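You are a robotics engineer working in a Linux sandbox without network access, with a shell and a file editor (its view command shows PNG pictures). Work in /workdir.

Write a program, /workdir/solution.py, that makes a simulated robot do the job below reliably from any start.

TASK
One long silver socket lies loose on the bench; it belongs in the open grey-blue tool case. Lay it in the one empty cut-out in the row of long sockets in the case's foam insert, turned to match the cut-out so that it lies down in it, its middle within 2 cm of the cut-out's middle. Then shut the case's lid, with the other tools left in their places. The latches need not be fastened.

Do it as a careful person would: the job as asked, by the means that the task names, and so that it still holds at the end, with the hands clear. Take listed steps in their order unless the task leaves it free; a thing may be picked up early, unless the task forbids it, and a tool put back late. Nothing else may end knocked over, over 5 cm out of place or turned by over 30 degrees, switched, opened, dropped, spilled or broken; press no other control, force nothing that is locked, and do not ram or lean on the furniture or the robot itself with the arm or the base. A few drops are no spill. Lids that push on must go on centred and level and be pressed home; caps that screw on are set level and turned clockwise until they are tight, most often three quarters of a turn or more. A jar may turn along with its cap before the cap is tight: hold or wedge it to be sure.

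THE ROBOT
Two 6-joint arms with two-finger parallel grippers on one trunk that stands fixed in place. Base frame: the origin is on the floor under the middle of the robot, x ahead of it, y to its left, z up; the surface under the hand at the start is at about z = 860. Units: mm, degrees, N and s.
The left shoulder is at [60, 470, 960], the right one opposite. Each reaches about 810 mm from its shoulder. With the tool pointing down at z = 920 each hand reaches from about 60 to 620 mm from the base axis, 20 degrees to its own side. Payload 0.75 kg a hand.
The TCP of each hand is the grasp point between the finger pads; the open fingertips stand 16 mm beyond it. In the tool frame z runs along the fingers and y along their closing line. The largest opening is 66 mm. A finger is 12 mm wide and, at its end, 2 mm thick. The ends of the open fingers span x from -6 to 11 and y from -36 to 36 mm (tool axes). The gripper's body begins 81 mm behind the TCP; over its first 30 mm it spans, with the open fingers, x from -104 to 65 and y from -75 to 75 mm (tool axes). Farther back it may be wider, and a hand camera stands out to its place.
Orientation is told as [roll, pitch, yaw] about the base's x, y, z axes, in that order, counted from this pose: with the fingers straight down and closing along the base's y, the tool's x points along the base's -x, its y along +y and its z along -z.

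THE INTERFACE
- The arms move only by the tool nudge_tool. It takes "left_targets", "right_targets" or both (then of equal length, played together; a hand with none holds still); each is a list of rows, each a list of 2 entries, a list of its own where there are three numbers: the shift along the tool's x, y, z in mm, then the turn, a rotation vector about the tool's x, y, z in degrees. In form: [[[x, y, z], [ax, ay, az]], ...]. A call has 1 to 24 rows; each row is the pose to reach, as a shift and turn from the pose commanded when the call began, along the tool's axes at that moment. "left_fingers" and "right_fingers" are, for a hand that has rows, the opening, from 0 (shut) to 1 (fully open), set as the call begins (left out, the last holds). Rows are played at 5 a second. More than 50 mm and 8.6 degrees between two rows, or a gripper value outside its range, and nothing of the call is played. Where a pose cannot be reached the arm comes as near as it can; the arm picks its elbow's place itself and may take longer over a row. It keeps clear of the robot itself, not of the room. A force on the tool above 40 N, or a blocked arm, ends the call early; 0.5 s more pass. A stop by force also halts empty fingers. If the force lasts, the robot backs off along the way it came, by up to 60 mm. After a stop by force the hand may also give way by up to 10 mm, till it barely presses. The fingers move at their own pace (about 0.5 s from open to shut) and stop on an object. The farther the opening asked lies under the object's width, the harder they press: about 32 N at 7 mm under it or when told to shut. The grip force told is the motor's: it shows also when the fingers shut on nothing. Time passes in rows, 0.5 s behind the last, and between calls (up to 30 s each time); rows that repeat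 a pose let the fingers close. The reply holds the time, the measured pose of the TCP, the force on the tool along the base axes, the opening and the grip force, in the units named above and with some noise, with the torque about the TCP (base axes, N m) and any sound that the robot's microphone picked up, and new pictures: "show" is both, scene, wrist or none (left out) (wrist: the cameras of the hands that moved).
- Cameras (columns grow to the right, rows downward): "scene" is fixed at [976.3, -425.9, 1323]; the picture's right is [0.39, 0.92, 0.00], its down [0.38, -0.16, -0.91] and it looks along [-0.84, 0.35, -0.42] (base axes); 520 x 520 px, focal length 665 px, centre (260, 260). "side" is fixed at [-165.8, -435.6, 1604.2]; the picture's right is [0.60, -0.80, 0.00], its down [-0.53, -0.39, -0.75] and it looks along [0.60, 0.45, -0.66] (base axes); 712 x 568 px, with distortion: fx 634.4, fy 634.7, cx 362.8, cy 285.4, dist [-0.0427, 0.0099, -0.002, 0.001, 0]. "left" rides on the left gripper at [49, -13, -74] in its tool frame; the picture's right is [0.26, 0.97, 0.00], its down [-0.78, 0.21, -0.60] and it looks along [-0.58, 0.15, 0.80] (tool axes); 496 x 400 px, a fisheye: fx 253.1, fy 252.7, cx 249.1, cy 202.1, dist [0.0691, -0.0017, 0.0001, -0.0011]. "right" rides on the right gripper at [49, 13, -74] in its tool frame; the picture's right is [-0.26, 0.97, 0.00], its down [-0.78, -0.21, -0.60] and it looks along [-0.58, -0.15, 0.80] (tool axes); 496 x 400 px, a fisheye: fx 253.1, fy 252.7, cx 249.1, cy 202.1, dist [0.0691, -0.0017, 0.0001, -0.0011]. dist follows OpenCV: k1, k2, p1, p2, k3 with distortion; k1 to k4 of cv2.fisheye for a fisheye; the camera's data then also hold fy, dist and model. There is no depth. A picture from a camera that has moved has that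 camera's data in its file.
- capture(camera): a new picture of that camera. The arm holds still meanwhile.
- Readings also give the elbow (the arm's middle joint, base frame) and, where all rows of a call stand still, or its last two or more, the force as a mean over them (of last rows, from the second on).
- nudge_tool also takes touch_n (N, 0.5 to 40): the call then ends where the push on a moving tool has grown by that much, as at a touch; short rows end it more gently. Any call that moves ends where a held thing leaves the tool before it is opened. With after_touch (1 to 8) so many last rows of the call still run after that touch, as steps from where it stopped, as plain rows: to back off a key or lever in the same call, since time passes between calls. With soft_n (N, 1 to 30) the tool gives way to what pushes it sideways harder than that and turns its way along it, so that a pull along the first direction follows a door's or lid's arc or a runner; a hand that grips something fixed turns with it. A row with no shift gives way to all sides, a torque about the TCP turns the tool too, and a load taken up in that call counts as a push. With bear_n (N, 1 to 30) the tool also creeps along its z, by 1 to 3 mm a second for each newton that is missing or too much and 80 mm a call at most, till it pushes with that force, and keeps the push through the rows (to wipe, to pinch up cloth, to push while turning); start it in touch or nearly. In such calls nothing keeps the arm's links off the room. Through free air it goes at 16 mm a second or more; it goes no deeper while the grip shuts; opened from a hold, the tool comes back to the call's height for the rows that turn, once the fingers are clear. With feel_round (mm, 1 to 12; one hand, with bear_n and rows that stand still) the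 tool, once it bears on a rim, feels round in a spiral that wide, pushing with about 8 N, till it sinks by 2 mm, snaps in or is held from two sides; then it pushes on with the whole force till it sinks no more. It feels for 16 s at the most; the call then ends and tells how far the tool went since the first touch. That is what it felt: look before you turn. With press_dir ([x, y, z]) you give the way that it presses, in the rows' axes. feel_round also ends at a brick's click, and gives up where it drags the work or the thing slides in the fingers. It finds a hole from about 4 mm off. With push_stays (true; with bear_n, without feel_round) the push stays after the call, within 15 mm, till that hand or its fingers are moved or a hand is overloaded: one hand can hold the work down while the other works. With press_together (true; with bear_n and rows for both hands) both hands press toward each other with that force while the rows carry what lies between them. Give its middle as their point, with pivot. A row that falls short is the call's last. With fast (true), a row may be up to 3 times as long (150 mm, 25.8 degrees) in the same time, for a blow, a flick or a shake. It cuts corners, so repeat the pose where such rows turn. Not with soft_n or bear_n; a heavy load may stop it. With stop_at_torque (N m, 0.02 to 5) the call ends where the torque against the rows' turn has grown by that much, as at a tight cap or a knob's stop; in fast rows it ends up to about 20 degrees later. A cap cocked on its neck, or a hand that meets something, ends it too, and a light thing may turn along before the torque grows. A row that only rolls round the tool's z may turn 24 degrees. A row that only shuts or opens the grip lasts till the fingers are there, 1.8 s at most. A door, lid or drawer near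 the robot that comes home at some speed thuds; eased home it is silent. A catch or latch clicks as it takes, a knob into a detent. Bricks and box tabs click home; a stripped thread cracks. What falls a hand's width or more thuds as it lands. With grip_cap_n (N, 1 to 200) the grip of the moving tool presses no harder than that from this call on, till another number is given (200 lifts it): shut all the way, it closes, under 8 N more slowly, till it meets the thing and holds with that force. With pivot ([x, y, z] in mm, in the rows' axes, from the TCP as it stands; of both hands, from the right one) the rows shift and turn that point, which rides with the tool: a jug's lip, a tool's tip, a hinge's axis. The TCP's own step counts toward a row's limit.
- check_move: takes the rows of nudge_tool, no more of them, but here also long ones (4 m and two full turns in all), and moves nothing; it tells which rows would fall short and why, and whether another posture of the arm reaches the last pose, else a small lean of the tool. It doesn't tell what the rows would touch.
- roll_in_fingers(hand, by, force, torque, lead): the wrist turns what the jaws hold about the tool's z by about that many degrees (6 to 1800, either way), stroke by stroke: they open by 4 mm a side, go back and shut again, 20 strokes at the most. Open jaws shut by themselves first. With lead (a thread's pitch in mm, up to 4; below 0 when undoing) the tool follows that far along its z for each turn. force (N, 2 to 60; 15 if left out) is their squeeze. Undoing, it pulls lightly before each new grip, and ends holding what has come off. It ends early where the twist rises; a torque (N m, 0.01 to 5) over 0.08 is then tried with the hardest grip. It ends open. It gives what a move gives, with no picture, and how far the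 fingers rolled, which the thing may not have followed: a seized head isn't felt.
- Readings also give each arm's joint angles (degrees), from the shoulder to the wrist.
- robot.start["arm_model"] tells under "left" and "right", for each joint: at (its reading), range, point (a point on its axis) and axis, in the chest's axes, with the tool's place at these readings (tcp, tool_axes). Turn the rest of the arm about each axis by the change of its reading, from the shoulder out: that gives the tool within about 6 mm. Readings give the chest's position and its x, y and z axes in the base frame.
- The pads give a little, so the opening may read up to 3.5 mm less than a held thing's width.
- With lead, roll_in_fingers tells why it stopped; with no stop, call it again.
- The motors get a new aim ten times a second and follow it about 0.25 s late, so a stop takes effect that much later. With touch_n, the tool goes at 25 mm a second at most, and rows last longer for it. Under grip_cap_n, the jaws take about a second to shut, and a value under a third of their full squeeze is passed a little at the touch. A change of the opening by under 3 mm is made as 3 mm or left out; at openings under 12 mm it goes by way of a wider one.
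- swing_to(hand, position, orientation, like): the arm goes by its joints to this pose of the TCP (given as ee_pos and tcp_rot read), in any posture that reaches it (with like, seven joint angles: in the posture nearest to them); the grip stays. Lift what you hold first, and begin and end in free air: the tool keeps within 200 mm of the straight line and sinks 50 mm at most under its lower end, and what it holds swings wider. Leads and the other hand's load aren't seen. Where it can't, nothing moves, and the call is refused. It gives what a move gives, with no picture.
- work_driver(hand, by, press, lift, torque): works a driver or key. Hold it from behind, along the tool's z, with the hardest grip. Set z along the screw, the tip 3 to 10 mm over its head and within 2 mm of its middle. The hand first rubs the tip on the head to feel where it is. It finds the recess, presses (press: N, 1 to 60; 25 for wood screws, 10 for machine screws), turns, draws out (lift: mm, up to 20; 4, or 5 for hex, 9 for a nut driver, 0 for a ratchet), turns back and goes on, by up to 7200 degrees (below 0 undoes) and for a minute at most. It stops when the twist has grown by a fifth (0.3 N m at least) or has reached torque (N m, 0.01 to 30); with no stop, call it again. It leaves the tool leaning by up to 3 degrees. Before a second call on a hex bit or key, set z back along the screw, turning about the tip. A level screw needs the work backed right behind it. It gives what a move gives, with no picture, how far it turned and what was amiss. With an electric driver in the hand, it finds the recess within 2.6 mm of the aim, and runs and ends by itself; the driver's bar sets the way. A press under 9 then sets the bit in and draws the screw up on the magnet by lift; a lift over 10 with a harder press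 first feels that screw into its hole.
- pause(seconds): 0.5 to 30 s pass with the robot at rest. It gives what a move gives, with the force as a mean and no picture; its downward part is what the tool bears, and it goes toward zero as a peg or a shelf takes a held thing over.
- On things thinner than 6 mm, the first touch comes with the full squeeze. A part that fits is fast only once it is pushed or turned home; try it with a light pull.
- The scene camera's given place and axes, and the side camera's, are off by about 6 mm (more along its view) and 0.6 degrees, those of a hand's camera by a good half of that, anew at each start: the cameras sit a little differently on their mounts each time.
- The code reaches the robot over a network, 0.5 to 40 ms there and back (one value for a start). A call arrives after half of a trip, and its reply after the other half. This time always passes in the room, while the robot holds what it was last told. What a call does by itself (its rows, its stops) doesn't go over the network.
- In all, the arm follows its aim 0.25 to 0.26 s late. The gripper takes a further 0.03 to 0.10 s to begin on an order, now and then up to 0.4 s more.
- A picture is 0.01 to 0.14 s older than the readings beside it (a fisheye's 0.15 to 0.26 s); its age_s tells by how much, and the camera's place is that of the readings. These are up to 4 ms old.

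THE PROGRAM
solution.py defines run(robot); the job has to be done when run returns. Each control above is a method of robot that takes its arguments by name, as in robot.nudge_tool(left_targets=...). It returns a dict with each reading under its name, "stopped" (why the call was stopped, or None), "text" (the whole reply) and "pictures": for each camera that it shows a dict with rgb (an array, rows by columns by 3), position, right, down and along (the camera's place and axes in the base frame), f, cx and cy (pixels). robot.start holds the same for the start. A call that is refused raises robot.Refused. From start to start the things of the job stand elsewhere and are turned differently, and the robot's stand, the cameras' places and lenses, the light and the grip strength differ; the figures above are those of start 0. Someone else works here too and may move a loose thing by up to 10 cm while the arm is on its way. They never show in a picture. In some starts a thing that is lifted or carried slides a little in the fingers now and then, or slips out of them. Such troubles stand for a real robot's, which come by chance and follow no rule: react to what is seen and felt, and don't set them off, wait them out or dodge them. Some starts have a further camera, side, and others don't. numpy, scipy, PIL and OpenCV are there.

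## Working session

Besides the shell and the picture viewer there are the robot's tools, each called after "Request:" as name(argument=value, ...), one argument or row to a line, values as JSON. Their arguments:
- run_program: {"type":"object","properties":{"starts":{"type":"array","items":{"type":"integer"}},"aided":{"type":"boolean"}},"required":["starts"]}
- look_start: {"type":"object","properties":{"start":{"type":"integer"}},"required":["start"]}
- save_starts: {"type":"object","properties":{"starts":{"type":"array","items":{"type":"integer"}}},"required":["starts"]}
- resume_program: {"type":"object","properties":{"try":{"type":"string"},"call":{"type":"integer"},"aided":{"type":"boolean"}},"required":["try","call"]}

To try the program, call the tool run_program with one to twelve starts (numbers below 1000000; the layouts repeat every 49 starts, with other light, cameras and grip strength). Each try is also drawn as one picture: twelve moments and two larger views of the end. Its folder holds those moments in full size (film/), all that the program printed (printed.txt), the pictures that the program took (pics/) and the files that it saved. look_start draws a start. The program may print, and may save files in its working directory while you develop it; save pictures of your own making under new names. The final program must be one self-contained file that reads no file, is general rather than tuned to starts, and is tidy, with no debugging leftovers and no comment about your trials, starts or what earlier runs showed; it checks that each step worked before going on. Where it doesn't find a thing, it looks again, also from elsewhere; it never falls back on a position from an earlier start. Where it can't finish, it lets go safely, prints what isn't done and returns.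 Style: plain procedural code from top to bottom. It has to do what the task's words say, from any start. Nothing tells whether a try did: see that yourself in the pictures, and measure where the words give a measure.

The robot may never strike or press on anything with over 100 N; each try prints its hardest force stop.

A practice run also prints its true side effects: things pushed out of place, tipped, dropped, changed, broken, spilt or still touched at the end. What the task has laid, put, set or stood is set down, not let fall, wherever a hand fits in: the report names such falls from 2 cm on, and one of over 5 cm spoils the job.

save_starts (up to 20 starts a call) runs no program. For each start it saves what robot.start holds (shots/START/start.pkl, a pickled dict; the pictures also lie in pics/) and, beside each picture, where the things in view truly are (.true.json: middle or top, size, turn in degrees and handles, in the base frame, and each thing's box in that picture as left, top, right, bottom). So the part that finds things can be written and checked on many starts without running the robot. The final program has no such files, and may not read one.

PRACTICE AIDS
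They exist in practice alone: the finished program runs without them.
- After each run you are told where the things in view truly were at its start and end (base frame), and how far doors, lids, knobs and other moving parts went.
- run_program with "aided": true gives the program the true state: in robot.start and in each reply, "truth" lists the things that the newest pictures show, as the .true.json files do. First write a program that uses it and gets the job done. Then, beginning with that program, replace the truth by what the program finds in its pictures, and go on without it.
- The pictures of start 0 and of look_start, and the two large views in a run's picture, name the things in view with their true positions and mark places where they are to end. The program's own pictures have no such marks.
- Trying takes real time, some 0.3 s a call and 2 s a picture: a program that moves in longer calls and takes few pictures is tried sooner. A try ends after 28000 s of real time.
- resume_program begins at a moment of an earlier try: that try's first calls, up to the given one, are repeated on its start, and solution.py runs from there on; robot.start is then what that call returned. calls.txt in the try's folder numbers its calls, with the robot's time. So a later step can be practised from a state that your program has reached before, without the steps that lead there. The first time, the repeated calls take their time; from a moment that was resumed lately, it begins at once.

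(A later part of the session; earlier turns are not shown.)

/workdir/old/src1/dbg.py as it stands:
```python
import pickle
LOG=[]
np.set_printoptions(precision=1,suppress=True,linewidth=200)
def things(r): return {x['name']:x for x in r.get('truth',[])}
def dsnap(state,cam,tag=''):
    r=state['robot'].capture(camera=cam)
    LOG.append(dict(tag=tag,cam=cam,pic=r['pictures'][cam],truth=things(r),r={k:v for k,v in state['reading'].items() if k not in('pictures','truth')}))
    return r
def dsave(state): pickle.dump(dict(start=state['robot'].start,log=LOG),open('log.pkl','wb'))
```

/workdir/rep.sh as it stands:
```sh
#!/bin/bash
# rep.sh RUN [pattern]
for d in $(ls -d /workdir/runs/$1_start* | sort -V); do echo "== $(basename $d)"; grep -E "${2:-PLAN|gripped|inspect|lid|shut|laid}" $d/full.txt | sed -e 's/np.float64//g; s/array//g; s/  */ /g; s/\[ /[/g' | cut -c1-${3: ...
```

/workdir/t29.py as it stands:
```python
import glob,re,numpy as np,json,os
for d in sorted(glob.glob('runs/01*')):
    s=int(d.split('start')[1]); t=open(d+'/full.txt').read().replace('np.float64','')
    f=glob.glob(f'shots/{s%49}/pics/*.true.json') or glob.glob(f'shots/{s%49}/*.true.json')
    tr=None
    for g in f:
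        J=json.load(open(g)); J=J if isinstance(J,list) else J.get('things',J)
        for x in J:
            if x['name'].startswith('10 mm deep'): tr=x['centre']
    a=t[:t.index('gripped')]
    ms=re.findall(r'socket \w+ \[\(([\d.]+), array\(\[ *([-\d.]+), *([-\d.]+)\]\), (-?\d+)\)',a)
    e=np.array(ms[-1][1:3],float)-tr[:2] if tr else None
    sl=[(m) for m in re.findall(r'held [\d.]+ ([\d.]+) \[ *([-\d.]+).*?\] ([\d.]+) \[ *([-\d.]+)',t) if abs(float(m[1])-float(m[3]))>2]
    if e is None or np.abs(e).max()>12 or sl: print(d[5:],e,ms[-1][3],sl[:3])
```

```bash
cd /workdir && ./rep.sh 017 "PLAN|slot|down|gripped|lid gap" 100 | sed 's/ edge.*//; s/ eye.*//; s/\(shift [-0-9.]*\).*/\1/'; python t29.py | grep ^017
```

```text
== 017_start49031
[9] PLAN left 7 False None -0,-10,0 -19,-10,0
[12] gripped 13.2 [-0.1 -1. 10. ]
[15] down [0.5 -1.4 0.1] -1.4
[17] slot 0 1.0 shift 0.1
[19] lid gap True 4.9
== 017_start98179
[8] PLAN left 43 False [338. 70. 867.] 1,0,0 80,0,0
[11] gripped 13.3 [0.2 -0.4 9.1]
[11] PLAN right 12 False None 80,-25,0 -0,-25,0
[14] gripped 13.3 [-3.1 -1.5 9.6]
[17] down [-0.6 0.7 1.2] 0.6
[19] slot 0 1.0 shift 0.0
[21] lid gap True 2.1
== 017_start343082
[8] PLAN left 39 False [336. 70. 867.] -0,0,0 40,0,0
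[11] gripped 13.3 [0.7 -1.8 9. ]
[11] PLAN right 13 False None 40,-20,0 7,-20,0
[15] gripped 13.3 [-0.5 2.9 10.6]
[18] down [-1.9 -1.2 -3.5] -0.9
[20] slot 0 1.0 shift 0.4
[22] lid gap True 0.4
== 017_start588034
[8] PLAN left 40 False [340. 40. 867.] -1,0,0 40,0,0
[11] gripped 13.3 [1.3 -2.4 9.1]
[11] PLAN right 9 False None 40,-15,0 -58,-15,0
[14] gripped 13.3 [0.7 2.4 10.6]
[17] down [-0.2 2. 4.8] -0.7
[19] slot 1 1.08 shift -0.1
[21] lid gap True 8.5
== 017_start735052
[9] PLAN right 90 False None 180,45,-5 -102,45,0
[12] gripped 13.2 [4.3 -2.6 10.4]
[15] down [3. 0.5 -0.7] -0.8
[17] slot 0 1.0 shift 0.8
[19] lid gap True 2.0
== 017_start979980
[9] PLAN left 108 True [419. 220. 867.] -92,-40,0 -170,-5,0
[12] gripped 49.7 [-0.9 -0.1 11.2]
[12] PLAN left 28 False None -80,0,0 57,-0,-15
[15] gripped 13.4 [-1.5 1.9 9. ]
[18] down [1.8 -0. -1.8] -1.1
[20] slot -1 1.07 shift -0.6
[22] lid gap True 3.6
017_start343082 [-3.8 -1.8] 0 [('0.38', '0.4', '0.39', '-4.7')]
017_start588034 [1.2 3.1] -1 [('0.0', '-1.9', '0.41', '2.6')]
017_start735052 [ 5.5 -9.2] -1 [('0.14', '3.2', '0.23', '12.1'), ('0.03', '4.', '0.22', '10.4')]
017_start98179 [-6.6 -1.2] 0 [('0.27', '-2.8', '0.37', '0.4'), ('0.42', '-2.8', '0.49', '-0.7')]
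```

```bash
cd /workdir && ls -la src/ && wc -l src/*.py && cat build.sh && cat src/dbg.py
```

```text
total 104
drwxr-xr-x 2 agent agent  4096 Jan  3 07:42 .
drwxr-xr-x 9 agent agent  4096 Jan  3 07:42 ..
-rw-r--r-- 1 agent agent  1157 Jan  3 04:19 a_head.py
-rw-r--r-- 1 agent agent  2963 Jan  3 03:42 b_geom.py
-rw-r--r-- 1 agent agent  5299 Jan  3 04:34 c_move.py
-rw-r--r-- 1 agent agent  4588 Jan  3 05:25 d_plan.py
-rw-r--r-- 1 agent agent  1427 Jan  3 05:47 dbg.py
-rw-r--r-- 1 agent agent 11011 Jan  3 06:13 e_vis.py
-rw-r--r-- 1 agent agent 14726 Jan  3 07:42 f_find.py
-rw-r--r-- 1 agent agent  6864 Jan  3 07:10 g_choose.py
-rw-r--r-- 1 agent agent  5032 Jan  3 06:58 h_survey.py
-rw-r--r-- 1 agent agent  9035 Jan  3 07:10 i_work.py
-rw-r--r-- 1 agent agent  4565 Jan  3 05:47 j_lid.py
-rw-r--r-- 1 agent agent  3197 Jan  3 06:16 k_run.py
   36 src/a_head.py
   76 src/b_geom.py
  116 src/c_move.py
   90 src/d_plan.py
   33 src/dbg.py
  203 src/e_vis.py
  258 src/f_find.py
  118 src/g_choose.py
  106 src/h_survey.py
  192 src/i_work.py
   82 src/j_lid.py
   81 src/k_run.py
 1391 total
#!/bin/bash
cd /workdir; cat src/[a-z]_*.py src/dbg.py > solution.py; echo "$1" >> solution.py; python -m pyflakes solution.py 2>/dev/null | head; python -c "import ast;ast.parse(open('solution.py').read())"
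import pickle
LOG=[]
np.set_printoptions(precision=1,suppress=True,linewidth=200)
QUIET=("sight","edge","socket","dip","case","touch","down")
def debug(*a):
    print('[%d]'%len(LOG),*a,file=open('full.txt','a'))
def things(r): return {x['name']:x for x in r.get('truth',[])}
_look=look
def look(state,hand):
    v=_look(state,hand)
    LOG.append(dict(view={k:x for k,x in v.items() if k not in('rays','grey')},pose=read_pose(state,hand),width=opening(state,hand),belief=state['belief'].copy(),case=state['case'],lens={k:x for k,x in state['lens'][hand].items() if k!='rays'}))
    return v
def dsave(state): pickle.dump(dict(lens=state['lens'],log=LOG),open('log.pkl','wb'))
def ypr(R):
    a=Rotation.from_matrix(R@np.diag([1.,-1,-1])).as_euler('ZXY',degrees=True); return '%.0f,%.0f,%.0f'%(a[0],a[2],a[1])

debug_plan={}
SABOTAGE=[]
_run=run
def run(robot):
    global new_state
    box=[]; _new=new_state
    def new_state(r): box.append(_new(r)); return box[0]
    try: _run(robot)
    finally: dsave(box[0])
def sabotage(state,hand,goal,rot,toward):
    along,side,twist=SABOTAGE.pop(0); debug('SABOTAGE',along,side,twist)
    r=turn('z',twist)@rot
    g=goal+(5+along)*toward+side*np.cross(UP,toward)
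    if twist: settle(state,hand,goal+14*UP,rot); settle(state,hand,g+14*UP,r)
    else: settle(state,hand,g+3*UP,r)
    feel_down(state,hand,-UP,30); set_fingers(state,hand,22); back_off(state,hand,50)
    return True
```

```bash
cd /workdir && cat src/a_*.py src/b_*.py src/c_*.py src/d_*.py
```

```text
"""Lay the loose long socket in its cut-out in the tool case, then shut the lid.

Lengths are in mm and angles in degrees. A pose is a pair (position, rotation matrix).
The case frame has its origin on the bench under the middle of the case, x along the
row of sockets, y toward the hinge and z up.
"""
import itertools

import cv2
import numpy as np
from scipy.spatial.transform import Rotation

HANDS = ("left", "right")
BENCH_Z = 860.0
UP = np.array([0.0, 0.0, 1.0])

# The arms.
SHOULDER = {"left": np.array([60.0, 470.0, 960.0]), "right": np.array([60.0, -470.0, 960.0])}
UPPER_ARM, UPPER_ARM_BEND, FOREARM, WRIST_TO_TCP = 305.8, 11.2, 300.0, 199.7
JOINT_LOW = np.array([-120.0, -70.0, 50.0, -110.0, 15.0, -168.0])
JOINT_HIGH = np.array([120.0, 66.0, 150.0, 110.0, 122.0, 168.0])
READ_ZERO = np.diag([-1.0, 1.0, -1.0])
FULL_OPENING, TIP = 66.0, 16.0

# The socket and the case.
SOCKET_LENGTH, SOCKET_RADIUS = 50.0, 7.0
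CASE_HALF = np.array([112.6, 54.2])
FLOOR_Z, FOAM_Z, RIM_Z = 6.0, 13.3, 24.6
HINGE = np.array([0.0, 59.5, 23.0])
LID_OPEN, LID_LENGTH, LID_DEPTH = 105.0, 116.5, 22.0


class GiveUp(Exception):
    """The job cannot be finished."""


# ---------------------------------------------------------------- geometry

def turn(axis, degrees):
    """Rotation matrices about x, y or z for one angle or an array of angles."""
    angle = np.radians(degrees)
    i, j = {"x": (1, 2), "y": (2, 0), "z": (0, 1)}[axis]
    rot = np.zeros(np.shape(angle) + (3, 3))
    rot[..., 3 - i - j, 3 - i - j] = 1.0
    rot[..., i, i] = rot[..., j, j] = np.cos(angle)
    rot[..., j, i] = np.sin(angle)
    rot[..., i, j] = -np.sin(angle)
    return rot


def from_rotvec(degrees):
    return Rotation.from_rotvec(degrees, degrees=True).as_matrix()


def to_rotvec(rot):
    return Rotation.from_matrix(rot).as_rotvec(degrees=True)


def unit(vectors):
    return vectors / (np.linalg.norm(vectors, axis=-1, keepdims=True) + 1e-9)


def heading(vector):
    return np.degrees(np.arctan2(vector[..., 1], vector[..., 0]))


def wrap(degrees, period=360.0):
    return (degrees + period / 2) % period - period / 2


def lattice(*values):
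    return np.array(list(itertools.product(*values)), float)


def box_distance(points, low, high):
    beyond = np.maximum(np.subtract(low, points), np.subtract(points, high))
    return np.linalg.norm(np.maximum(beyond, 0), axis=-1) + np.minimum(beyond.max(-1), 0)


def tool_down(yaw, pitch=0.0, roll=0.0):
    """Fingers down with the tool's x toward yaw; pitch leans the wrist that way, roll to its right."""
    return turn("z", yaw) @ turn("x", roll) @ turn("y", pitch) @ np.diag([1.0, -1.0, -1.0])


def forward(hand, joints):
    """TCP, tool rotation and elbow for joint angles."""
    q = np.moveaxis(joints, -1, 0)
    waist = turn("z", q[0])
    elbow = SHOULDER[hand] + UPPER_ARM * (waist @ turn("y", q[1] + UPPER_ARM_BEND))[..., 2]
    forearm = waist @ turn("y", q[1] + q[2])
    rot = forearm @ turn("z", q[3]) @ turn("y", q[4]) @ turn("z", q[5])
    return elbow + FOREARM * forearm[..., 2] + WRIST_TO_TCP * rot[..., 2], rot, elbow


def inverse(hand, position, rot):
    """Elbow-up joint angles for tool poses; a pose that is too far gives a straight arm."""
    wrist = position - WRIST_TO_TCP * rot[..., 2] - SHOULDER[hand]
    cosine = ((wrist ** 2).sum(-1) - UPPER_ARM ** 2 - FOREARM ** 2) / (2 * UPPER_ARM * FOREARM)
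    bend = np.arccos(np.clip(cosine, -1, 1))
    upper = np.degrees(np.arctan2(np.hypot(wrist[..., 0], wrist[..., 1]), wrist[..., 2])
                       - np.arctan2(FOREARM * np.sin(bend), UPPER_ARM + FOREARM * np.cos(bend)))
    bend, waist = np.degrees(bend), heading(wrist)
    rest = np.swapaxes(turn("z", waist) @ turn("y", upper + bend), -1, -2) @ rot
    return np.stack([waist, upper - UPPER_ARM_BEND, bend + UPPER_ARM_BEND, heading(rest[..., 2]),
                     np.degrees(np.arccos(np.clip(rest[..., 2, 2], -1, 1))),
                     np.degrees(np.arctan2(rest[..., 2, 1], -rest[..., 2, 0]))], -1)


def in_range(joints, slack=0.0):
    return ((joints >= JOINT_LOW - slack) & (joints <= JOINT_HIGH + slack)).all(-1)


# ---------------------------------------------------------------- moving the arms

def new_state(robot):
    """Everything that is known about the robot and the things.

    belief holds, for each arm, the errors of its six joint readings and of its camera's place, and then
    the x, y and yaw of the case; doubt is the covariance. lag is how far friction leaves each joint
    above its command after a move down, and after a move up.
    """
    spread = [1.0, 1.0, 1.0, 2.5, 2.5, 2.5, 3.0, 3.0, 5.0] * 2 + [1000.0] * 3
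    lag = [[0.2, 2.3, 0.7, 0.25, 0.3, 0.3], [-0.2, 0.2, 0.1, -0.25, -0.3, -0.3]]
    return {"robot": robot, "reading": robot.start, "belief": np.zeros(21), "doubt": np.diag(np.square(spread)),
            "command": {}, "lag": {hand: np.array(lag) for hand in HANDS}, "lens": {},
            "looked": {hand: [] for hand in HANDS}, "sightings": {hand: 0 for hand in HANDS},
            "case": None, "empty": None, "lid": LID_OPEN, "edge": None}


def arm_errors(belief, hand):
    first = 9 * HANDS.index(hand)
    return belief[first:first + 6], belief[first + 6:first + 9]


def reported_pose(state, hand):
    reading = state["reading"]
    rot = Rotation.from_euler("xyz", reading[hand + "_tcp_rot"], degrees=True).as_matrix()
    return np.array(reading[hand + "_ee_pos"], float), rot @ READ_ZERO


def read_joints(state, hand):
    return inverse(hand, *reported_pose(state, hand)) + arm_errors(state["belief"], hand)[0]


def read_pose(state, hand):
    return forward(hand, read_joints(state, hand))[:2]


def opening(state, hand):
    return state["reading"][hand + "_gripper_width"]


def swing(state, hand, joints):
    """Go by the joints through free air; this also makes the commanded pose known."""
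    joints = joints - arm_errors(state["belief"], hand)[0]
    position, rot, _ = forward(hand, joints)
    mirror = -1 if hand == "left" else 1
    like = [mirror * joints[0], joints[1], 0.0, joints[2], mirror * joints[3], joints[4], mirror * joints[5]]
    angles = Rotation.from_matrix(rot @ READ_ZERO).as_euler("xyz", degrees=True)
    state["reading"] = state["robot"].swing_to(hand=hand, position=position.tolist(),
                                               orientation=angles.tolist(), like=[float(q) for q in like])
    state["command"][hand] = joints


def play(state, hand, commands, width=None):
    """Play commanded joint angles as rows. False if the robot ended the move early."""
    rows = [state["command"][hand]]
    for command in commands:
        (here, facing, _), (there, toward, _) = forward(hand, rows[-1]), forward(hand, command)
        count = 1 + int(max(np.linalg.norm(there - here) / 45, np.linalg.norm(to_rotvec(facing.T @ toward)) / 8))
        rows.extend(np.linspace(rows[-1], command, count + 1)[1:])
    for first in range(1, len(rows), 24):
        origin, axes, _ = forward(hand, rows[first - 1])
        chunk = np.array(rows[first:first + 24])
        positions, rots, _ = forward(hand, chunk)
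        call = {hand + "_targets": np.stack([(positions - origin) @ axes, to_rotvec(axes.T @ rots)], 1).tolist()}
        if width is not None:
            call[hand + "_fingers"] = width / FULL_OPENING
        state["reading"] = state["robot"].nudge_tool(**call)
        state["command"][hand] = chunk[-1]
        if state["reading"]["stopped"]:
            swing(state, hand, read_joints(state, hand))
            return False
    return True


def set_fingers(state, hand, width):
    """Open or shut the fingers to a width, with the arm at rest."""
    return play(state, hand, [state["command"][hand]] * 3, width)


def follow(state, hand, route, step=35.0, width=None, learn=True):
    """Run through joint waypoints, commanding each joint ahead by what its friction makes it lag."""
    lag, command = state["lag"][hand], state["command"][hand]
    error = arm_errors(state["belief"], hand)[0]
    before = read_joints(state, hand)
    commands = []
    for waypoint in route:
        samples = forward(hand, np.linspace(before, waypoint, 6))
        length = np.linalg.norm(np.diff(samples[0], axis=0), axis=1).sum()
        angle = 5 * np.linalg.norm(to_rotvec(samples[1][0].T @ samples[1][1]))
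        change = waypoint - before
        for joints in np.linspace(before, waypoint, 2 + int(max(length / step, angle / 7)))[1:]:
            command = np.where(np.abs(change) > 0.06, joints - error - np.where(change > 0, lag[1], lag[0]), command)
            commands.append(command)
        before = waypoint
    done = play(state, hand, commands + [command], width)
    if done and learn:
        for joint in np.flatnonzero(np.abs(change) > 0.06):
            way = int(change[joint] > 0)
            miss = (read_joints(state, hand) - error - command - lag[way])[joint]
            lag[way, joint] += 0.5 * np.clip(miss, -0.8, 0.8)
    return done


def settle(state, hand, position, rot, tolerance=2.0, step=20.0):
    """Make a short move and correct it until the TCP is read within the tolerance."""
    goal = inverse(hand, position, rot)
    if not in_range(goal, 6.0):
        return False
    for _ in range(6):
        if not follow(state, hand, [goal], step):
            return False
        if np.linalg.norm(read_pose(state, hand)[0] - position) < tolerance:
            break
    return True


# ---------------------------------------------------------------- keeping clear of the case

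HAND_POINTS = np.vstack([
    lattice([-28, 0, 28], np.linspace(-76, 76, 7), [-105, -80]),
    lattice([-115, -85, -55], [-25, 25], [-140, -92]),
    lattice([45, 65], [-22, 0, 22], [-90, -65]),
    lattice([-32, 32], [-32, 32], [-130, -165, -200, -225])])
FINGER_POINTS = np.array([[x * wide, y * thick, z] for wide, thick, z in
                          ((27, 22, -62), (27, 22, -42), (18, 14, -20), (8, 3, TIP))
                          for x in (-1, 1) for y in (-1, 1)], float)


def to_case(case, points):
    return (points - case["origin"]) @ turn("z", case["yaw"])


def from_case(case, points):
    return points @ turn("z", case["yaw"]).T + case["origin"]


def case_distance(case, lid, points):
    """Distances of points from the case's base, and from its lid with the latches."""
    local = to_case(case, points)
    on_lid = (local - HINGE) @ turn("x", -lid)
    shell = box_distance(on_lid, [-CASE_HALF[0], -LID_LENGTH, 0], [CASE_HALF[0], 0, LID_DEPTH])
    latches = box_distance(on_lid, [-58, -LID_LENGTH - 20, 0], [58, -LID_LENGTH, LID_DEPTH])
    return box_distance(local, [*-CASE_HALF - [0, 5], 0], [*CASE_HALF + [0, 5], RIM_Z + 3]), np.minimum(shell, latches)


def clearance(state, hand, joints, width=30.0, fingers_on=None):
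    """The least distance of hand and forearm from the case and the bench, for an array of postures.

    fingers_on names what the fingers are meant to touch: the "bench", the "foam" or the "lid".
    As long as the case is not found, all that lies lower than its lid counts as in the way.
    """
    position, rot, elbow = forward(hand, joints)
    fingers = FINGER_POINTS + np.sign(FINGER_POINTS) * [0, width / 2, 0]
    points = np.vstack([fingers, HAND_POINTS]) @ np.swapaxes(rot, -1, -2) + position[..., None, :]
    forearm = np.linspace(elbow, position - WRIST_TO_TCP * rot[..., 2], 10, axis=-2)
    points = np.concatenate([points, forearm], -2)
    radius = np.where(np.arange(points.shape[-2]) >= points.shape[-2] - 10, 30.0, 0.0)
    bench = points[..., 2] - BENCH_Z
    if state["case"] is None:
        return (bench - 160 - radius).min(-1)
    base, lid = case_distance(state["case"], state["lid"], points)
    for distance in (bench, base, lid)[:(None, "bench", "foam", "lid").index(fingers_on)]:
        distance[..., :len(fingers)] = np.inf
    return (np.minimum(np.minimum(base, bench) + 10, lid) - radius).min(-1)


def way_is_clear(state, hand, start, goal, width):
    """True if the straight joint move keeps a good distance, or at least as much as its ends have."""
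    count = 3 + int((np.abs(goal - start) * [9, 9, 7, 3, 3, 2]).max() / 12)
    distance = clearance(state, hand, np.linspace(start, goal, count), width)
    steps = np.arange(count)
    needed = np.minimum(32.0, np.minimum(distance[0] - 3 + steps, distance[-1] - 3 + steps[::-1]))
    return bool((distance >= needed).all())


def retreats(state, hand, joints, width):
    """Postures above or beside this one that a straight joint move reaches, each with a cost."""
    position, rot, _ = forward(hand, joints)
    inward = unit((SHOULDER[hand] - position) * [1, 1, 0])
    across = np.cross(UP, inward)
    found = [(0.0, joints)]
    for rise, back, aside in lattice([0, 40, 80, 130, 180, 230], [0, 70, 150], [0, -70, 70]):
        for lean in (0, 10, 20, 35):
            via = inverse(hand, position + rise * UP + back * inward + aside * across,
                          from_rotvec(lean * across) @ rot)
            via[5] = joints[5] + wrap(via[5] - joints[5])
            via[5] = np.clip(via[5], JOINT_LOW[5], JOINT_HIGH[5])
            if in_range(via) and (rise or back or aside):
                if clearance(state, hand, via, width) > 32 and way_is_clear(state, hand, joints, via, width):
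                    found.append((rise + 0.3 * (back + abs(aside)), via))
                break
    return found


def travel(state, hand, goal, step=35.0):
    """Go to a posture round or over the case, as low as that is possible."""
    start, width = read_joints(state, hand), opening(state, hand)
    if way_is_clear(state, hand, start, goal, width):
        return follow(state, hand, [goal], step)
    pairs = itertools.product(retreats(state, hand, start, width), retreats(state, hand, goal, width))
    for (_, first), (_, second) in sorted(pairs, key=lambda pair: pair[0][0] + pair[1][0]):
        if way_is_clear(state, hand, first, second, width):
            return follow(state, hand, [first, second, goal], step)
    return False
```

```bash
cd /workdir && cat src/e_*.py src/f_*.py
```

```text
# ---------------------------------------------------------------- what the things look like

SLOT_X = 26.5 * (np.arange(8) - 3.5)
SLOT_Y, SLOT_LENGTH = -20.4, 51.8
SLOT_RADII = np.array([8.8, 8.0, 7.5, 7.0, 6.4, 6.0, 6.0, 6.0])
TOOL_CUTOUTS = [(-102.5, 16.2, 8.5, 22.3), (-102.5, 52.4, 26.9, 50.6), (56.4, 102.5, 30.7, 46.3)]
CHROME, FOAM, FLOOR, SHADE, WALL, RIM = 0.7, 0.0, -0.5, -0.7, -0.15, 0.8
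TOOL_RODS = [((-42.8, 15.4, 12.4), 114.8, 2.8, CHROME), ((-94.0, 37.0, 17.2), 8.0, 10.0, 0.85),
             ((-60.0, 37.5, 14.4), 70.6, 10.8, -0.15), ((-18.0, 37.0, 17.7), 12.0, 8.0, 0.75),
             ((19.0, 36.4, 16.7), 61.6, 3.8, CHROME), ((78.7, 38.6, 14.5), 39.0, 4.4, 0.4),
             ((-43.2, 15.6, 22.4), 7.0, 4.6, 0.75)]


def hit_rod(eye, rays, middle, axis, length, radius):
    """Distances along the rays to a cylinder (inf where they miss), and its shade there if it is of chrome."""
    offset = eye - middle
    start, along = offset @ axis, rays @ axis + 1e-9
    square, half = 1 - along ** 2 + 1e-9, rays @ offset - along * start
    root = half ** 2 - square * (offset @ offset - start ** 2 - radius ** 2)
    side_in, side_out = [(-half + sign * np.sqrt(np.maximum(root, 0))) / square for sign in (-1, 1)]
    end_in, end_out = [(sign * np.sign(along) * length / 2 - start) / along for sign in (-1, 1)]
    enter = np.maximum(side_in, end_in)
    met = (root > 0) & (enter < np.minimum(side_out, end_out)) & (enter > 0)
    height = offset[2] + side_in * rays[:, 2]
    mirrored = rays[:, 2] + np.where(end_in > side_in, 0, 2 * np.sqrt(np.maximum(root, 0)) * height / radius ** 2)
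    return np.where(met, enter, np.inf), np.interp(mirrored, [-0.4, 0.2], [WALL, CHROME])


def at_height(eye, rays, height):
    """Distances along the rays to a level plane, and the points there."""
    distance = (height - eye[2]) / np.minimum(rays[..., 2], -1e-3)
    return distance, eye + rays * distance[..., None]


def outside_case(points):
    """Signed distance from the case's rounded outline."""
    return box_distance(points[..., :2], 13.0 - CASE_HALF, CASE_HALF - 13.0) - 13.0


def paint_case(eye, rays, empty):
    """Expected log brightness (NaN: anything) and distance along rays that look into the open case."""
    to_rim, on_rim = at_height(eye, rays, RIM_Z)
    to_foam, on_foam = at_height(eye, rays, FOAM_Z)
    on_floor = at_height(eye, rays, FLOOR_Z)[1]
    edge = outside_case(on_rim)
    inside = edge < -1.2
    value = np.where(inside & (outside_case(on_foam) < -1.2), FOAM, WALL)
    value[(edge > 0) & (outside_case(at_height(eye, rays, 3.0)[1]) > 0)] = FOAM
    value[(edge <= 0) & ~inside] = RIM
    distance = np.where(inside, to_foam, to_rim)
    limit = to_foam.copy()
    slots = [(x - r - 0.6, x + r + 0.6, SLOT_Y - SLOT_LENGTH / 2, SLOT_Y + SLOT_LENGTH / 2)
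             for x, r in zip(SLOT_X, SLOT_RADII)]
    for left, right, front, back in slots + TOOL_CUTOUTS:
        top, bottom = [(p[:, 0] > left) & (p[:, 0] < right) & (p[:, 1] > front) & (p[:, 1] < back)
                       for p in (on_foam, on_floor)]
        value[inside & top] = np.where(bottom, FLOOR, SHADE)[inside & top]
        limit[top] = np.inf
    limit[~inside] = to_rim[~inside]
    x_axis, y_axis = np.eye(3)[:2]
    rods = [((x, SLOT_Y, FLOOR_Z + r), SOCKET_LENGTH, r, CHROME, y_axis)
            for slot, (x, r) in enumerate(zip(SLOT_X, SLOT_RADII)) if slot != empty]
    for middle, length, radius, shade, axis in rods + [rod + (x_axis,) for rod in TOOL_RODS]:
        to_rod, mirrored = hit_rod(eye, rays, np.array(middle), axis, length, radius)
        seen = to_rod < limit
        value[seen] = mirrored[seen] if shade == CHROME else shade
        limit[seen] = distance[seen] = to_rod[seen]
    for x in (-48.0, 48.0):
        to_catch = hit_rod(eye, rays, np.array([x, -58.5, 19.0]), x_axis, 12.0, 2.0)[0]
        seen = (to_catch < np.inf) & (edge > 0) & (eye[1] < -40)
        value[seen], distance[seen] = CHROME, to_catch[seen]
    value[(edge > 7) | (on_rim[:, 1] > CASE_HALF[1] - 2)] = np.nan
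    return value, distance


# ---------------------------------------------------------------- pictures

def project(view, points):
    """Fisheye pixels of points in the base frame."""
    local = (points - view["eye"]) @ view["axes"]
    radius = np.hypot(local[..., 0], local[..., 1]) + 1e-9
    angle = np.arctan2(radius, local[..., 2])
    spread = angle * np.polyval([*view["dist"][::-1], 1.0], np.minimum(angle, 1.5) ** 2) / radius
    return local[..., :2] * spread[..., None] * view["focal"] + view["centre"]


def sample(view, points):
    """The picture's log brightness at a grid of points."""
    pixels = project(view, points).astype(np.float32)
    return cv2.remap(view["grey"], pixels, None, cv2.INTER_LINEAR, borderMode=cv2.BORDER_REPLICATE)


def is_seen(view, points):
    """1 for the points that fall on free pixels, else 0."""
    column, row = np.moveaxis(project(view, points).round().astype(int) + 1, -1, 0)
    free = np.pad(view["free"], 1).astype(np.float32)
    return free[np.clip(row, 0, free.shape[0] - 1), np.clip(column, 0, free.shape[1] - 1)]


def outline_mask(view, points, margin):
    """The pixels that the convex hull of some points covers."""
    pairs = np.array(list(itertools.combinations(points, 2)))
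    pixels = project(view, np.linspace(pairs[:, 0], pairs[:, 1], 7)).round().astype(np.int32)
    mask = np.zeros(view["free"].shape, np.uint8)
    hull = cv2.convexHull(pixels.reshape(-1, 2))
    cv2.fillConvexPoly(mask, hull, 1)
    cv2.polylines(mask, [hull], True, 1, 2 * margin + 1)
    return mask > 0


def make_lens(picture, position, rot):
    """A hand camera in its tool's frame, with the ray of each pixel."""
    left, _, right = np.linalg.svd(np.array([picture["right"], picture["down"], picture["along"]], float).T)
    lens = {"eye": (np.array(picture["position"]) - position) @ rot, "axes": rot.T @ left @ right,
            "focal": np.array([picture["f"], picture["fy"]]), "centre": np.array([picture["cx"], picture["cy"]]),
            "dist": np.array(picture["dist"])}
    height, breadth = picture["rgb"].shape[:2]
    flat = (np.dstack(np.meshgrid(np.arange(breadth), np.arange(height))) - lens["centre"]) / lens["focal"]
    radius = np.linalg.norm(flat, axis=-1) + 1e-9
    angles = np.linspace(0, 1.5, 300)
    angle = np.interp(radius, angles * np.polyval([*lens["dist"][::-1], 1.0], angles ** 2), angles)
    return dict(lens, rays=np.dstack([flat * (np.sin(angle) / radius)[..., None], np.cos(angle)]), free=radius < 1.1)


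def between_fingers(lens, width, margin):
    """The pixels that the fingers leave free."""
    free, fingers = lens["free"].copy(), FINGER_POINTS + np.sign(FINGER_POINTS) * [0, width / 2, 0]
    for side in (-1, 1):
        outer = fingers[fingers[:, 1] * side > 0]
        free &= ~outline_mask(lens, np.vstack([outer, outer * [1, 0, 1] + [0, side * width / 2, 0]]), margin)
    return free


def camera_pose(state, belief, hand, reported):
    """Where a hand's camera is at these joint readings, given a belief about the errors."""
    lens, (joint_error, mount_error) = state["lens"][hand], arm_errors(belief, hand)
    position, rot, _ = forward(hand, reported + joint_error)
    return position + rot @ (lens["eye"] + lens["axes"] @ mount_error), rot @ lens["axes"]


def look(state, hand):
    """A new picture of the hand's camera, as log brightness, with the camera's pose."""
    rgb = state["robot"].capture(camera=hand)["pictures"][hand]["rgb"]
    lens, reported = state["lens"][hand], inverse(hand, *reported_pose(state, hand))
    eye, axes = camera_pose(state, state["belief"], hand, reported)
    return dict(lens, hand=hand, reported=reported, eye=eye, axes=axes, rgb=rgb,
                free=between_fingers(lens, opening(state, hand), 8), grey=np.log(rgb.mean(-1).astype(np.float32) + 6))


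def band_pass(image, weight, sigma):
    """Detail of about that size, from the weighted pixels alone."""
    def blur(size):
        return cv2.GaussianBlur(image * weight, (0, 0), size) / (cv2.GaussianBlur(weight, (0, 0), size) + 1e-4)
    return blur(sigma) - blur(3 * sigma + 2)


def align(view, paint, reach, pose, leeway, blurs):
    """Shift and turn a model until it matches the picture; gives its pose and how well it correlates.

    The model lies within reach of its origin. leeway tells how far it may plausibly shift along and
    turn about its own axes; blurs are the sizes of detail to match, from coarse to fine.
    """
    origin, rot = pose
    moved, score = np.zeros(6), 0.0
    for blur in blurs:
        eye = (view["eye"] - origin) @ rot
        rays = view["rays"] @ (view["axes"].T @ rot)
        near = view["free"] & (eye @ eye - np.minimum(rays @ eye, 0) ** 2 < reach ** 2)
        model, distance = np.full(near.shape, np.nan, np.float32), np.zeros(near.shape)
        model[near], distance[near] = paint(eye, rays[near])
        known = ~np.isnan(model)
        if known.sum() < 150:
            return pose, 0.0
        left, top, breadth, height = cv2.boundingRect(known.astype(np.uint8))
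        box = np.s_[top:top + height, left:left + breadth]
        known, model = known[box], np.nan_to_num(model[box])
        weight = known.astype(np.float32)
        points = eye + rays[box][known] * distance[box][known][:, None]
        sigma = max(1.0, blur * view["focal"][0] / np.median(distance[box][known]))
        expected = band_pass(model, weight, sigma)
        slope = np.stack(np.gradient(expected)[::-1], -1)[known]
        expected = expected[known]
        pixels = project(view, points @ rot.T + origin)
        nudges = [points + 0.1 * axis for axis in np.eye(3)] + [points @ turn(axis, 0.1).T for axis in "xyz"]
        jacobian = np.stack([((project(view, nudged @ rot.T + origin) - pixels) * slope).sum(-1) / 0.1
                             for nudged in nudges], -1)
        where = np.zeros(known.shape + (2,), np.float32)
        for _ in range(5):
            where[known] = project(view, points @ rot.T + origin)
            seen = cv2.remap(view["grey"], where, None, cv2.INTER_LINEAR, borderMode=cv2.BORDER_REPLICATE)
            level = np.median(seen[known & (model < 0.1)] if (model[known] < 0.1).any() else seen)
            seen = band_pass(np.clip(seen - level, -0.6, 0.8).astype(np.float32), weight, sigma)[known]
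            score = seen @ expected / np.sqrt((seen @ seen) * (expected @ expected) + 1e-9)
            error = seen / max(seen @ expected / (expected @ expected + 1e-9), 0.4) - expected
            noise = 1.5 * np.median(np.abs(error)) + 0.01
            trust = 1 / (1 + (error / (3 * noise)) ** 2) / (noise ** 2 * 40 * sigma ** 2)
            step = -np.linalg.solve((jacobian.T * trust) @ jacobian + np.diag(np.power(leeway, -2.0)),
                                    (jacobian.T * trust) @ error + moved / np.square(leeway))
            moved += step
            origin, rot = origin + rot @ step[:3], rot @ from_rotvec(step[3:])
    return (origin, rot), float(score)


# ---------------------------------------------------------------- finding the things

FOAM_POINTS = lattice(np.linspace(-100, 100, 9), np.linspace(-45, 45, 4), [FOAM_Z])


def top_view(view, height, low, high, step):
    """The picture laid on a level plane: brightness, what of it is seen, and the points."""
    x, y = np.meshgrid(np.arange(low[0], high[0], step), np.arange(low[1], high[1], step))
    points = np.dstack([x, y, np.full(x.shape, height)])
    return sample(view, points), is_seen(view, points) * (unit(points - view["eye"])[..., 2] < -0.45), points


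def case_patterns(step):
    """The open case from straight above, for all the ways that it can be turned."""
    x, y = np.meshgrid(*[np.arange(-125, 126, step)] * 2)
    eye = 3000.0 * UP
    rays = unit(np.dstack([x, y, 0 * x]) - eye).reshape(-1, 3)
    for yaw in range(-180, 180, 6):
        model = paint_case(eye, rays @ turn("z", yaw), None)[0].reshape(x.shape).astype(np.float32)
        weight = np.isfinite(model).astype(np.float32)
        pattern = band_pass(np.nan_to_num(model), weight, 3.0 / step) * weight
        yield yaw, pattern / np.linalg.norm(pattern)


def fit_case(view, pose, empty, blurs=(5, 3, 1.5, 0.8), leeway=(30, 30, 30, 6, 6, 6)):
    return align(view, lambda eye, rays: paint_case(eye, rays, empty), 135, pose, np.array(leeway), blurs)


def darkest_slot(view, pose):
    """Which cut-out of the row is empty, if the picture shows that plainly."""
    levels = []
    for x, radius in zip(SLOT_X, SLOT_RADII):
        points = lattice(x + np.array([-2, 0, 2]), SLOT_Y + np.linspace(-16, 16, 9), [FLOOR_Z + 1.5 * radius])
        points = points @ pose[1].T + pose[0]
        levels.append(sample(view, points[None]).mean() if is_seen(view, points).mean() > 0.9 else np.inf)
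    first, second = np.sort(levels)[:2]
    return int(np.argmin(levels)) if np.isfinite(levels).sum() >= 6 and second - first > 0.25 else None


def search_case(view):
    """The best match for the case in a picture, wherever it may lie."""
    step, guesses = 2.5, []
    patterns = list(case_patterns(step))
    for tilt in lattice([-5, 0, 5], [-5, 0, 5], [0]):
        lean = from_rotvec(tilt)
        leaned = dict(view, axes=lean @ view["axes"])
        grey, seen, points = top_view(leaned, BENCH_Z + FOAM_Z + 3, (80, -620), (760, 420), step)
        detail = band_pass(grey, seen, 3.0 / step) * seen
        detail /= np.sqrt(cv2.GaussianBlur(detail ** 2, (0, 0), 25 / step) + 0.003)
        for yaw, pattern in patterns:
            _, match, _, (column, row) = cv2.minMaxLoc(cv2.matchTemplate(detail, pattern, cv2.TM_CCORR))
            middle = points[row + len(pattern) // 2, column + len(pattern) // 2] - (FOAM_Z + 3) * UP
            guesses.append((match, view["eye"] + (middle - view["eye"]) @ lean, lean.T @ turn("z", yaw)))
    guesses.sort(key=lambda guess: -guess[0])
    return max((fit_case(view, guess[1:], None, (4, 2.5)) for guess in guesses[:4]), key=lambda fit: fit[1])[0]


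def learn_from_case(state, view, pose, noise):
    """Correct the belief about the arm and the case by one sighting, as a Kalman filter does."""
    origin, rot = (pose[0] - view["eye"]) @ view["axes"], view["axes"].T @ pose[1]

    def misfit(belief):
        eye, axes = camera_pose(state, belief, view["hand"], view["reported"])
        return np.r_[eye + axes @ origin - [*belief[18:20], BENCH_Z], to_rotvec(axes @ rot @ turn("z", -belief[20]))]

    belief, doubt = state["belief"], state["doubt"]
    for moved in (state["case"] is None, True):
        if moved:
            belief[18:] = *pose[0][:2], heading(pose[1][:, 0])
        doubt[18:, 18:] += np.eye(3) * (1e5 if moved else 0.1)
        error = misfit(belief)
        slope = np.stack([(misfit(belief + 0.01 * axis) - error) / 0.01 for axis in np.eye(21)], 1)
        weight = np.linalg.inv(slope @ doubt @ slope.T + np.diag(np.square(noise * np.array([2, 2, 2, 0.6, 0.6, 0.3]))))
        if moved or error @ weight @ error < 40:
            break
    gain = doubt @ slope.T @ weight
    belief -= gain @ error
    doubt -= gain @ slope @ doubt
    state["case"] = {"origin": np.array([*belief[18:20], BENCH_Z]), "yaw": belief[20]}
    state["sightings"][view["hand"]] += 1
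    view["eye"], view["axes"] = camera_pose(state, belief, view["hand"], view["reported"])


def case_pose(state):
    return state["case"]["origin"], turn("z", state["case"]["yaw"])


def sight_case(state, view):
    """Find the open case in a picture and learn from it; True if it shows well enough."""
    for known in ([True, False] if state["case"] else [False]):
        pose = fit_case(view, case_pose(state), state["empty"], (8, 5, 3))[0] if known else search_case(view)
        empty = darkest_slot(view, pose) if state["empty"] is None else state["empty"]
        pose, score = max((fit_case(view, pose, gap, (2.5, 1.5, 1.0)) for gap in {empty, None}), key=lambda fit: fit[1])
        share = is_seen(view, FOAM_POINTS @ pose[1].T + pose[0]).mean()
        debug("sight", view["hand"], known, empty, round(score, 2), round(share, 2), pose[0], to_rotvec(pose[1]))
        if score > 0.56 and share > 0.4:
            state["empty"] = empty
            learn_from_case(state, view, pose, max(1.0, np.linalg.norm(pose[0] - view["eye"]) / 280) / share)
            return True
    return False


def refit_case(state, view):
    """The pose that the case has in this very picture, or None if it is not about where it is believed.

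    The row of sockets also matches when it is one place out, so the fit starts from several places along it.
    """
    (origin, rot), leeway = case_pose(state), (8, 8, 4, 1, 1, 2)
    fits = [fit_case(view, (origin + shift * rot[:, 0], rot), state["empty"], (6, 4, 2, 1, 0.6), leeway)
            for shift in (0, -15, 15)]
    pose, score = max(fits, key=lambda fit: fit[1])
    debug("case", [round(fit[1], 2) for fit in fits], to_case(state["case"], pose[0]), to_rotvec(rot.T @ pose[1]))
    return pose if score > 0.45 else None


def lies_in_slot(view, pose, slot):
    """True if chrome fills the cut-out, no farther forward or back than in the others, in streaks that run along it.

    Seen from aside, a socket with one end up on the foam shows slanting streaks.
    """
    def grey(x, y):
        return sample(view, np.dstack([x, SLOT_Y + y, FOAM_Z + 0 * y]) @ pose[1].T + pose[0])

    foam = np.percentile(grey(*np.meshgrid(SLOT_X[slot] + np.arange(-40, 40), np.arange(-29, 29))), 35)
    along, across = np.meshgrid(np.arange(-30, 30.1, 0.5), np.arange(-12, 12.1, 0.5))
    spans = []
    for x in SLOT_X[np.argsort(np.abs(SLOT_X - SLOT_X[slot]))[:3]]:
        bright = (grey(x + across, along) > foam + 0.3) & (np.abs(across) < 8)
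        rows = along[0, bright.mean(0) > 0.12]
        if len(rows) < 90:
            return False
        spans.append([rows[0], rows[-1]])
    shift = (spans[0] - np.mean(spans[1:], 0)).mean()
    shine = np.array([grey(SLOT_X[slot] + across + along * np.radians(slant), along) for slant in range(-12, 13)])
    profiles = np.clip(shine - foam, 0.1, 1.2)[..., np.abs(along[0]) < 21].mean(-1)
    sharpness = (np.diff(profiles) ** 2).sum(-1)
    aside = np.average(across[:, 0], weights=profiles[12] - 0.099)
    debug("slot", np.argmax(sharpness) - 12, round(sharpness.max() / (sharpness[12] + 1e-9), 2), "shift", round(shift, 1), np.ravel(spans), "aside", round(aside, 1), "eye", (view["eye"] - pose[0]) @ pose[1])
    return abs(shift) < 1.8 and abs(aside) < 5 and sharpness.max() < 1.5 * sharpness[12]


def stray_in_case(view, pose, slot):
    """The pose of a socket that lies on top of the foam or the tools, from what is bright where it should be dark."""
    eye, rays = (view["eye"] - pose[0]) @ pose[1], view["rays"] @ (view["axes"].T @ pose[1])
    model = paint_case(eye, rays.reshape(-1, 3), slot)[0].reshape(view["free"].shape)
    on_foam = at_height(eye, rays, FOAM_Z)[1]
    bare = ((model == FOAM) | (model <= FLOOR) & (on_foam[..., 1] < 7)) & (outside_case(on_foam) < -4)
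    pixel = np.linalg.norm(eye) / view["focal"][0]
    bare = cv2.erode((bare & view["free"]).astype(np.uint8), np.ones((1 + 2 * int(1 + 1.2 / pixel),) * 2, np.uint8)) > 0
    if not bare.any():
        return None
    bright = bare & (view["grey"] > np.median(view["grey"][bare]) + 0.45)
    points = at_height(eye, rays[bright], FOAM_Z + SOCKET_RADIUS)[1]
    for _ in range(3):
        debug("stray area", round(len(points) * pixel ** 2))
        if len(points) * pixel ** 2 < 40:
            return None
        points = points[np.linalg.norm(points - np.median(points, 0), axis=1) < 36]
    axis = np.linalg.eigh(np.cov(points.T))[1][:, -1]
    along = np.percentile((points - points.mean(0)) @ axis, [2, 98]).mean()
    guess = pose[1] @ (points.mean(0) + along * axis) + pose[0], turn("z", heading(pose[1] @ axis))
    socket, score = fit_socket(view, guess, 7.0)
    debug("stray", (guess[0] - pose[0]) @ pose[1], round(heading(axis)), "fit", round(score, 2), (socket[0] - pose[0]) @ pose[1], round(heading(socket[1][:, 0] @ pose[1])))
    return socket if score > 0.3 else guess


def without_case(view, pose, lid):
    """The view without the pixels that show the case."""
    base = lattice([-117, 117], [-62, 62], [0, RIM_Z])
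    shell = lattice([-117, 117], [-LID_LENGTH - 22, 0], [-3, LID_DEPTH + 3]) @ turn("x", -lid).T + HINGE
    free = view["free"].copy()
    for corners in (base, shell):
        points = corners @ pose[1].T + pose[0]
        if (unit(points - view["eye"]) @ view["axes"][:, 2]).max() > 0.3:
            free &= ~outline_mask(view, points, 1)
    return dict(view, free=free)


def socket_guesses(view, low, high):
    """Places and headings where a patch of sharp detail, of a socket's size, lies alone on the bench."""
    step = 2.0
    detail = np.tanh(np.hypot(*np.gradient(cv2.GaussianBlur(view["grey"], (0, 0), 0.8))) / 0.12)
    detail, seen, points = top_view(dict(view, grey=cv2.blur(detail, (3, 3))), BENCH_Z + SOCKET_RADIUS, low, high, step)
    x, y = np.meshgrid(*[np.arange(-46, 47, step)] * 2)
    yaws, contrasts = np.arange(0, 180, 15), []
    for yaw in yaws:
        along, across = np.moveaxis(np.dstack([x, y]) @ turn("z", yaw)[:2, :2], -1, 0)
        means = []
        for ahead, aside, length in ((-13, 0, 26), (13, 0, 26), (0, -20, 44), (0, 20, 44), (-39, 0, 14), (39, 0, 14)):
            box = ((np.abs(along - ahead) <= length / 2) & (np.abs(across - aside) <= 7.5)).astype(np.float32)
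            share, total = [cv2.filter2D(image, -1, box / box.sum(), borderType=cv2.BORDER_CONSTANT)
                            for image in (seen, detail * seen)]
            means.append(np.where(share > (0.7 if len(means) < 2 else 0.15), total / (share + 1e-4), np.nan))
        contrasts.append(np.nan_to_num(np.minimum(*means[:2]) - np.fmax.reduce(means[2:])))
    contrast = np.max(contrasts, axis=0)
    rows, columns = np.nonzero((contrast > 0.08) & (contrast >= cv2.dilate(contrast, np.ones((17, 17), np.uint8))))
    order = np.argsort(-contrast[rows, columns])[:8]
    return [(points[row, column], turn("z", yaws[np.argmax([layer[row, column] for layer in contrasts])]))
            for row, column in zip(rows[order], columns[order])]


def match_outline(view, middle, axis, reach):
    """Seek a socket's outline within reach along and across its axis; gives a score and where its middle shows.

    Chrome may be brighter or darker than what lies behind it, so edges count either way. The flanks, the
    ends and streaks between them all have to show, and edges just outside the outline count against it.
    """
    offset = view["eye"] - middle
    across = np.cross(axis, offset)
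    pixel = np.linalg.norm(offset) / view["focal"][0]
    step = 0.6 * pixel

    def grid(half_length, half_width):
        return np.meshgrid(*[step * np.arange(-(half // step), half // step + 1) for half in (half_length, half_width)])

    s, t = grid(44, 14)
    bulge = np.minimum(np.abs(np.sign(s) * SOCKET_LENGTH / 2 - offset @ axis) / np.linalg.norm(across), 1.5)
    side = np.abs(t) - SOCKET_RADIUS
    end = np.abs(s) - SOCKET_LENGTH / 2 - bulge * np.sqrt(np.maximum(SOCKET_RADIUS ** 2 - t ** 2, 0))
    gap, core, inside = 1 + 1.5 * pixel, side < -2, (side < -3) & (end < -3)
    on = np.exp(-np.square([side, end]) / (0.2 + pixel ** 2)) * [end < -1, core]
    off = [(side > gap) & (end < 0) | (side < 1) & (end > gap + 2), core & (end > gap) & (end < 8)]
    s, t = grid(44 + reach[0], 14 + reach[1])
    points = middle + s[..., None] * axis + t[..., None] * unit(across)
    grey, free = sample(view, points), is_seen(view, points)
    edges = [np.abs(np.gradient(cv2.GaussianBlur(grey, (0, 0), blur_along, sigmaY=blur_across), axis=way))
             for way, (blur_along, blur_across) in enumerate([(2.0 / step, 1.0), (1.0, 1.0 / step)])]
    flanks, ends, streaks = [
        cv2.matchTemplate(np.tanh(edges[way] / 0.045) * free, pattern.astype(np.float32), cv2.TM_CCORR).clip(0)
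        for way, pattern in ((0, on[0] / on[0].sum() - off[0] / off[0].sum()),
                             (1, on[1] / on[1].sum() - off[1] / off[1].sum()), (0, inside / inside.sum()))]
    score = np.sqrt(flanks * ends) * np.minimum(streaks / 0.45, 1)
    _, best, _, (column, row) = cv2.minMaxLoc(score)
    return best, points[row + side.shape[0] // 2, column + side.shape[1] // 2]


def fit_socket(view, pose, reach=14.0):
    """The pose of a lying socket at the height of a guess, and its score."""
    middle, yaw = pose[0], heading(pose[1][:, 0])
    for twists, within in ((np.arange(-16, 17, 4), reach), (np.arange(-3, 4), 3.0)):
        fits = [match_outline(view, middle, turn("z", yaw + twist)[:, 0], (within, within)) for twist in twists]
        best = np.argmax([fit[0] for fit in fits] - 0.002 * np.abs(twists))
        middle, yaw = at_height(view["eye"], fits[best][1] - view["eye"], middle[2])[1], yaw + twists[best]
    return (middle, turn("z", yaw)), fits[best][0]


def front_edge(view):
    """The x of the bench's near edge, if the picture shows it: the farthest long line across the robot's front."""
    step = 2.0
    grey, seen, points = top_view(view, BENCH_Z, (140, view["eye"][1] - 260), (400, view["eye"][1] + 260), step)
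    seen = cv2.erode(seen, np.ones((7, 7), np.uint8))
    slope = np.abs(np.gradient(cv2.GaussianBlur(grey, (0, 0), 1.5), axis=1))
    lines = cv2.dilate(np.minimum(slope, 0.1), np.ones((1, 3), np.uint8)) * seen
    strength = np.where(seen.sum(0) > 150 / step, lines.sum(0) / (seen.sum(0) + 1e-6), 0)
    debug("edge", round(float(strength.max()), 3), points[0, np.argmax(strength), 0])
    if strength.max() < 0.05:
        return None
    return points[0, np.flatnonzero(strength > 0.8 * strength.max())[-1], 0]
```

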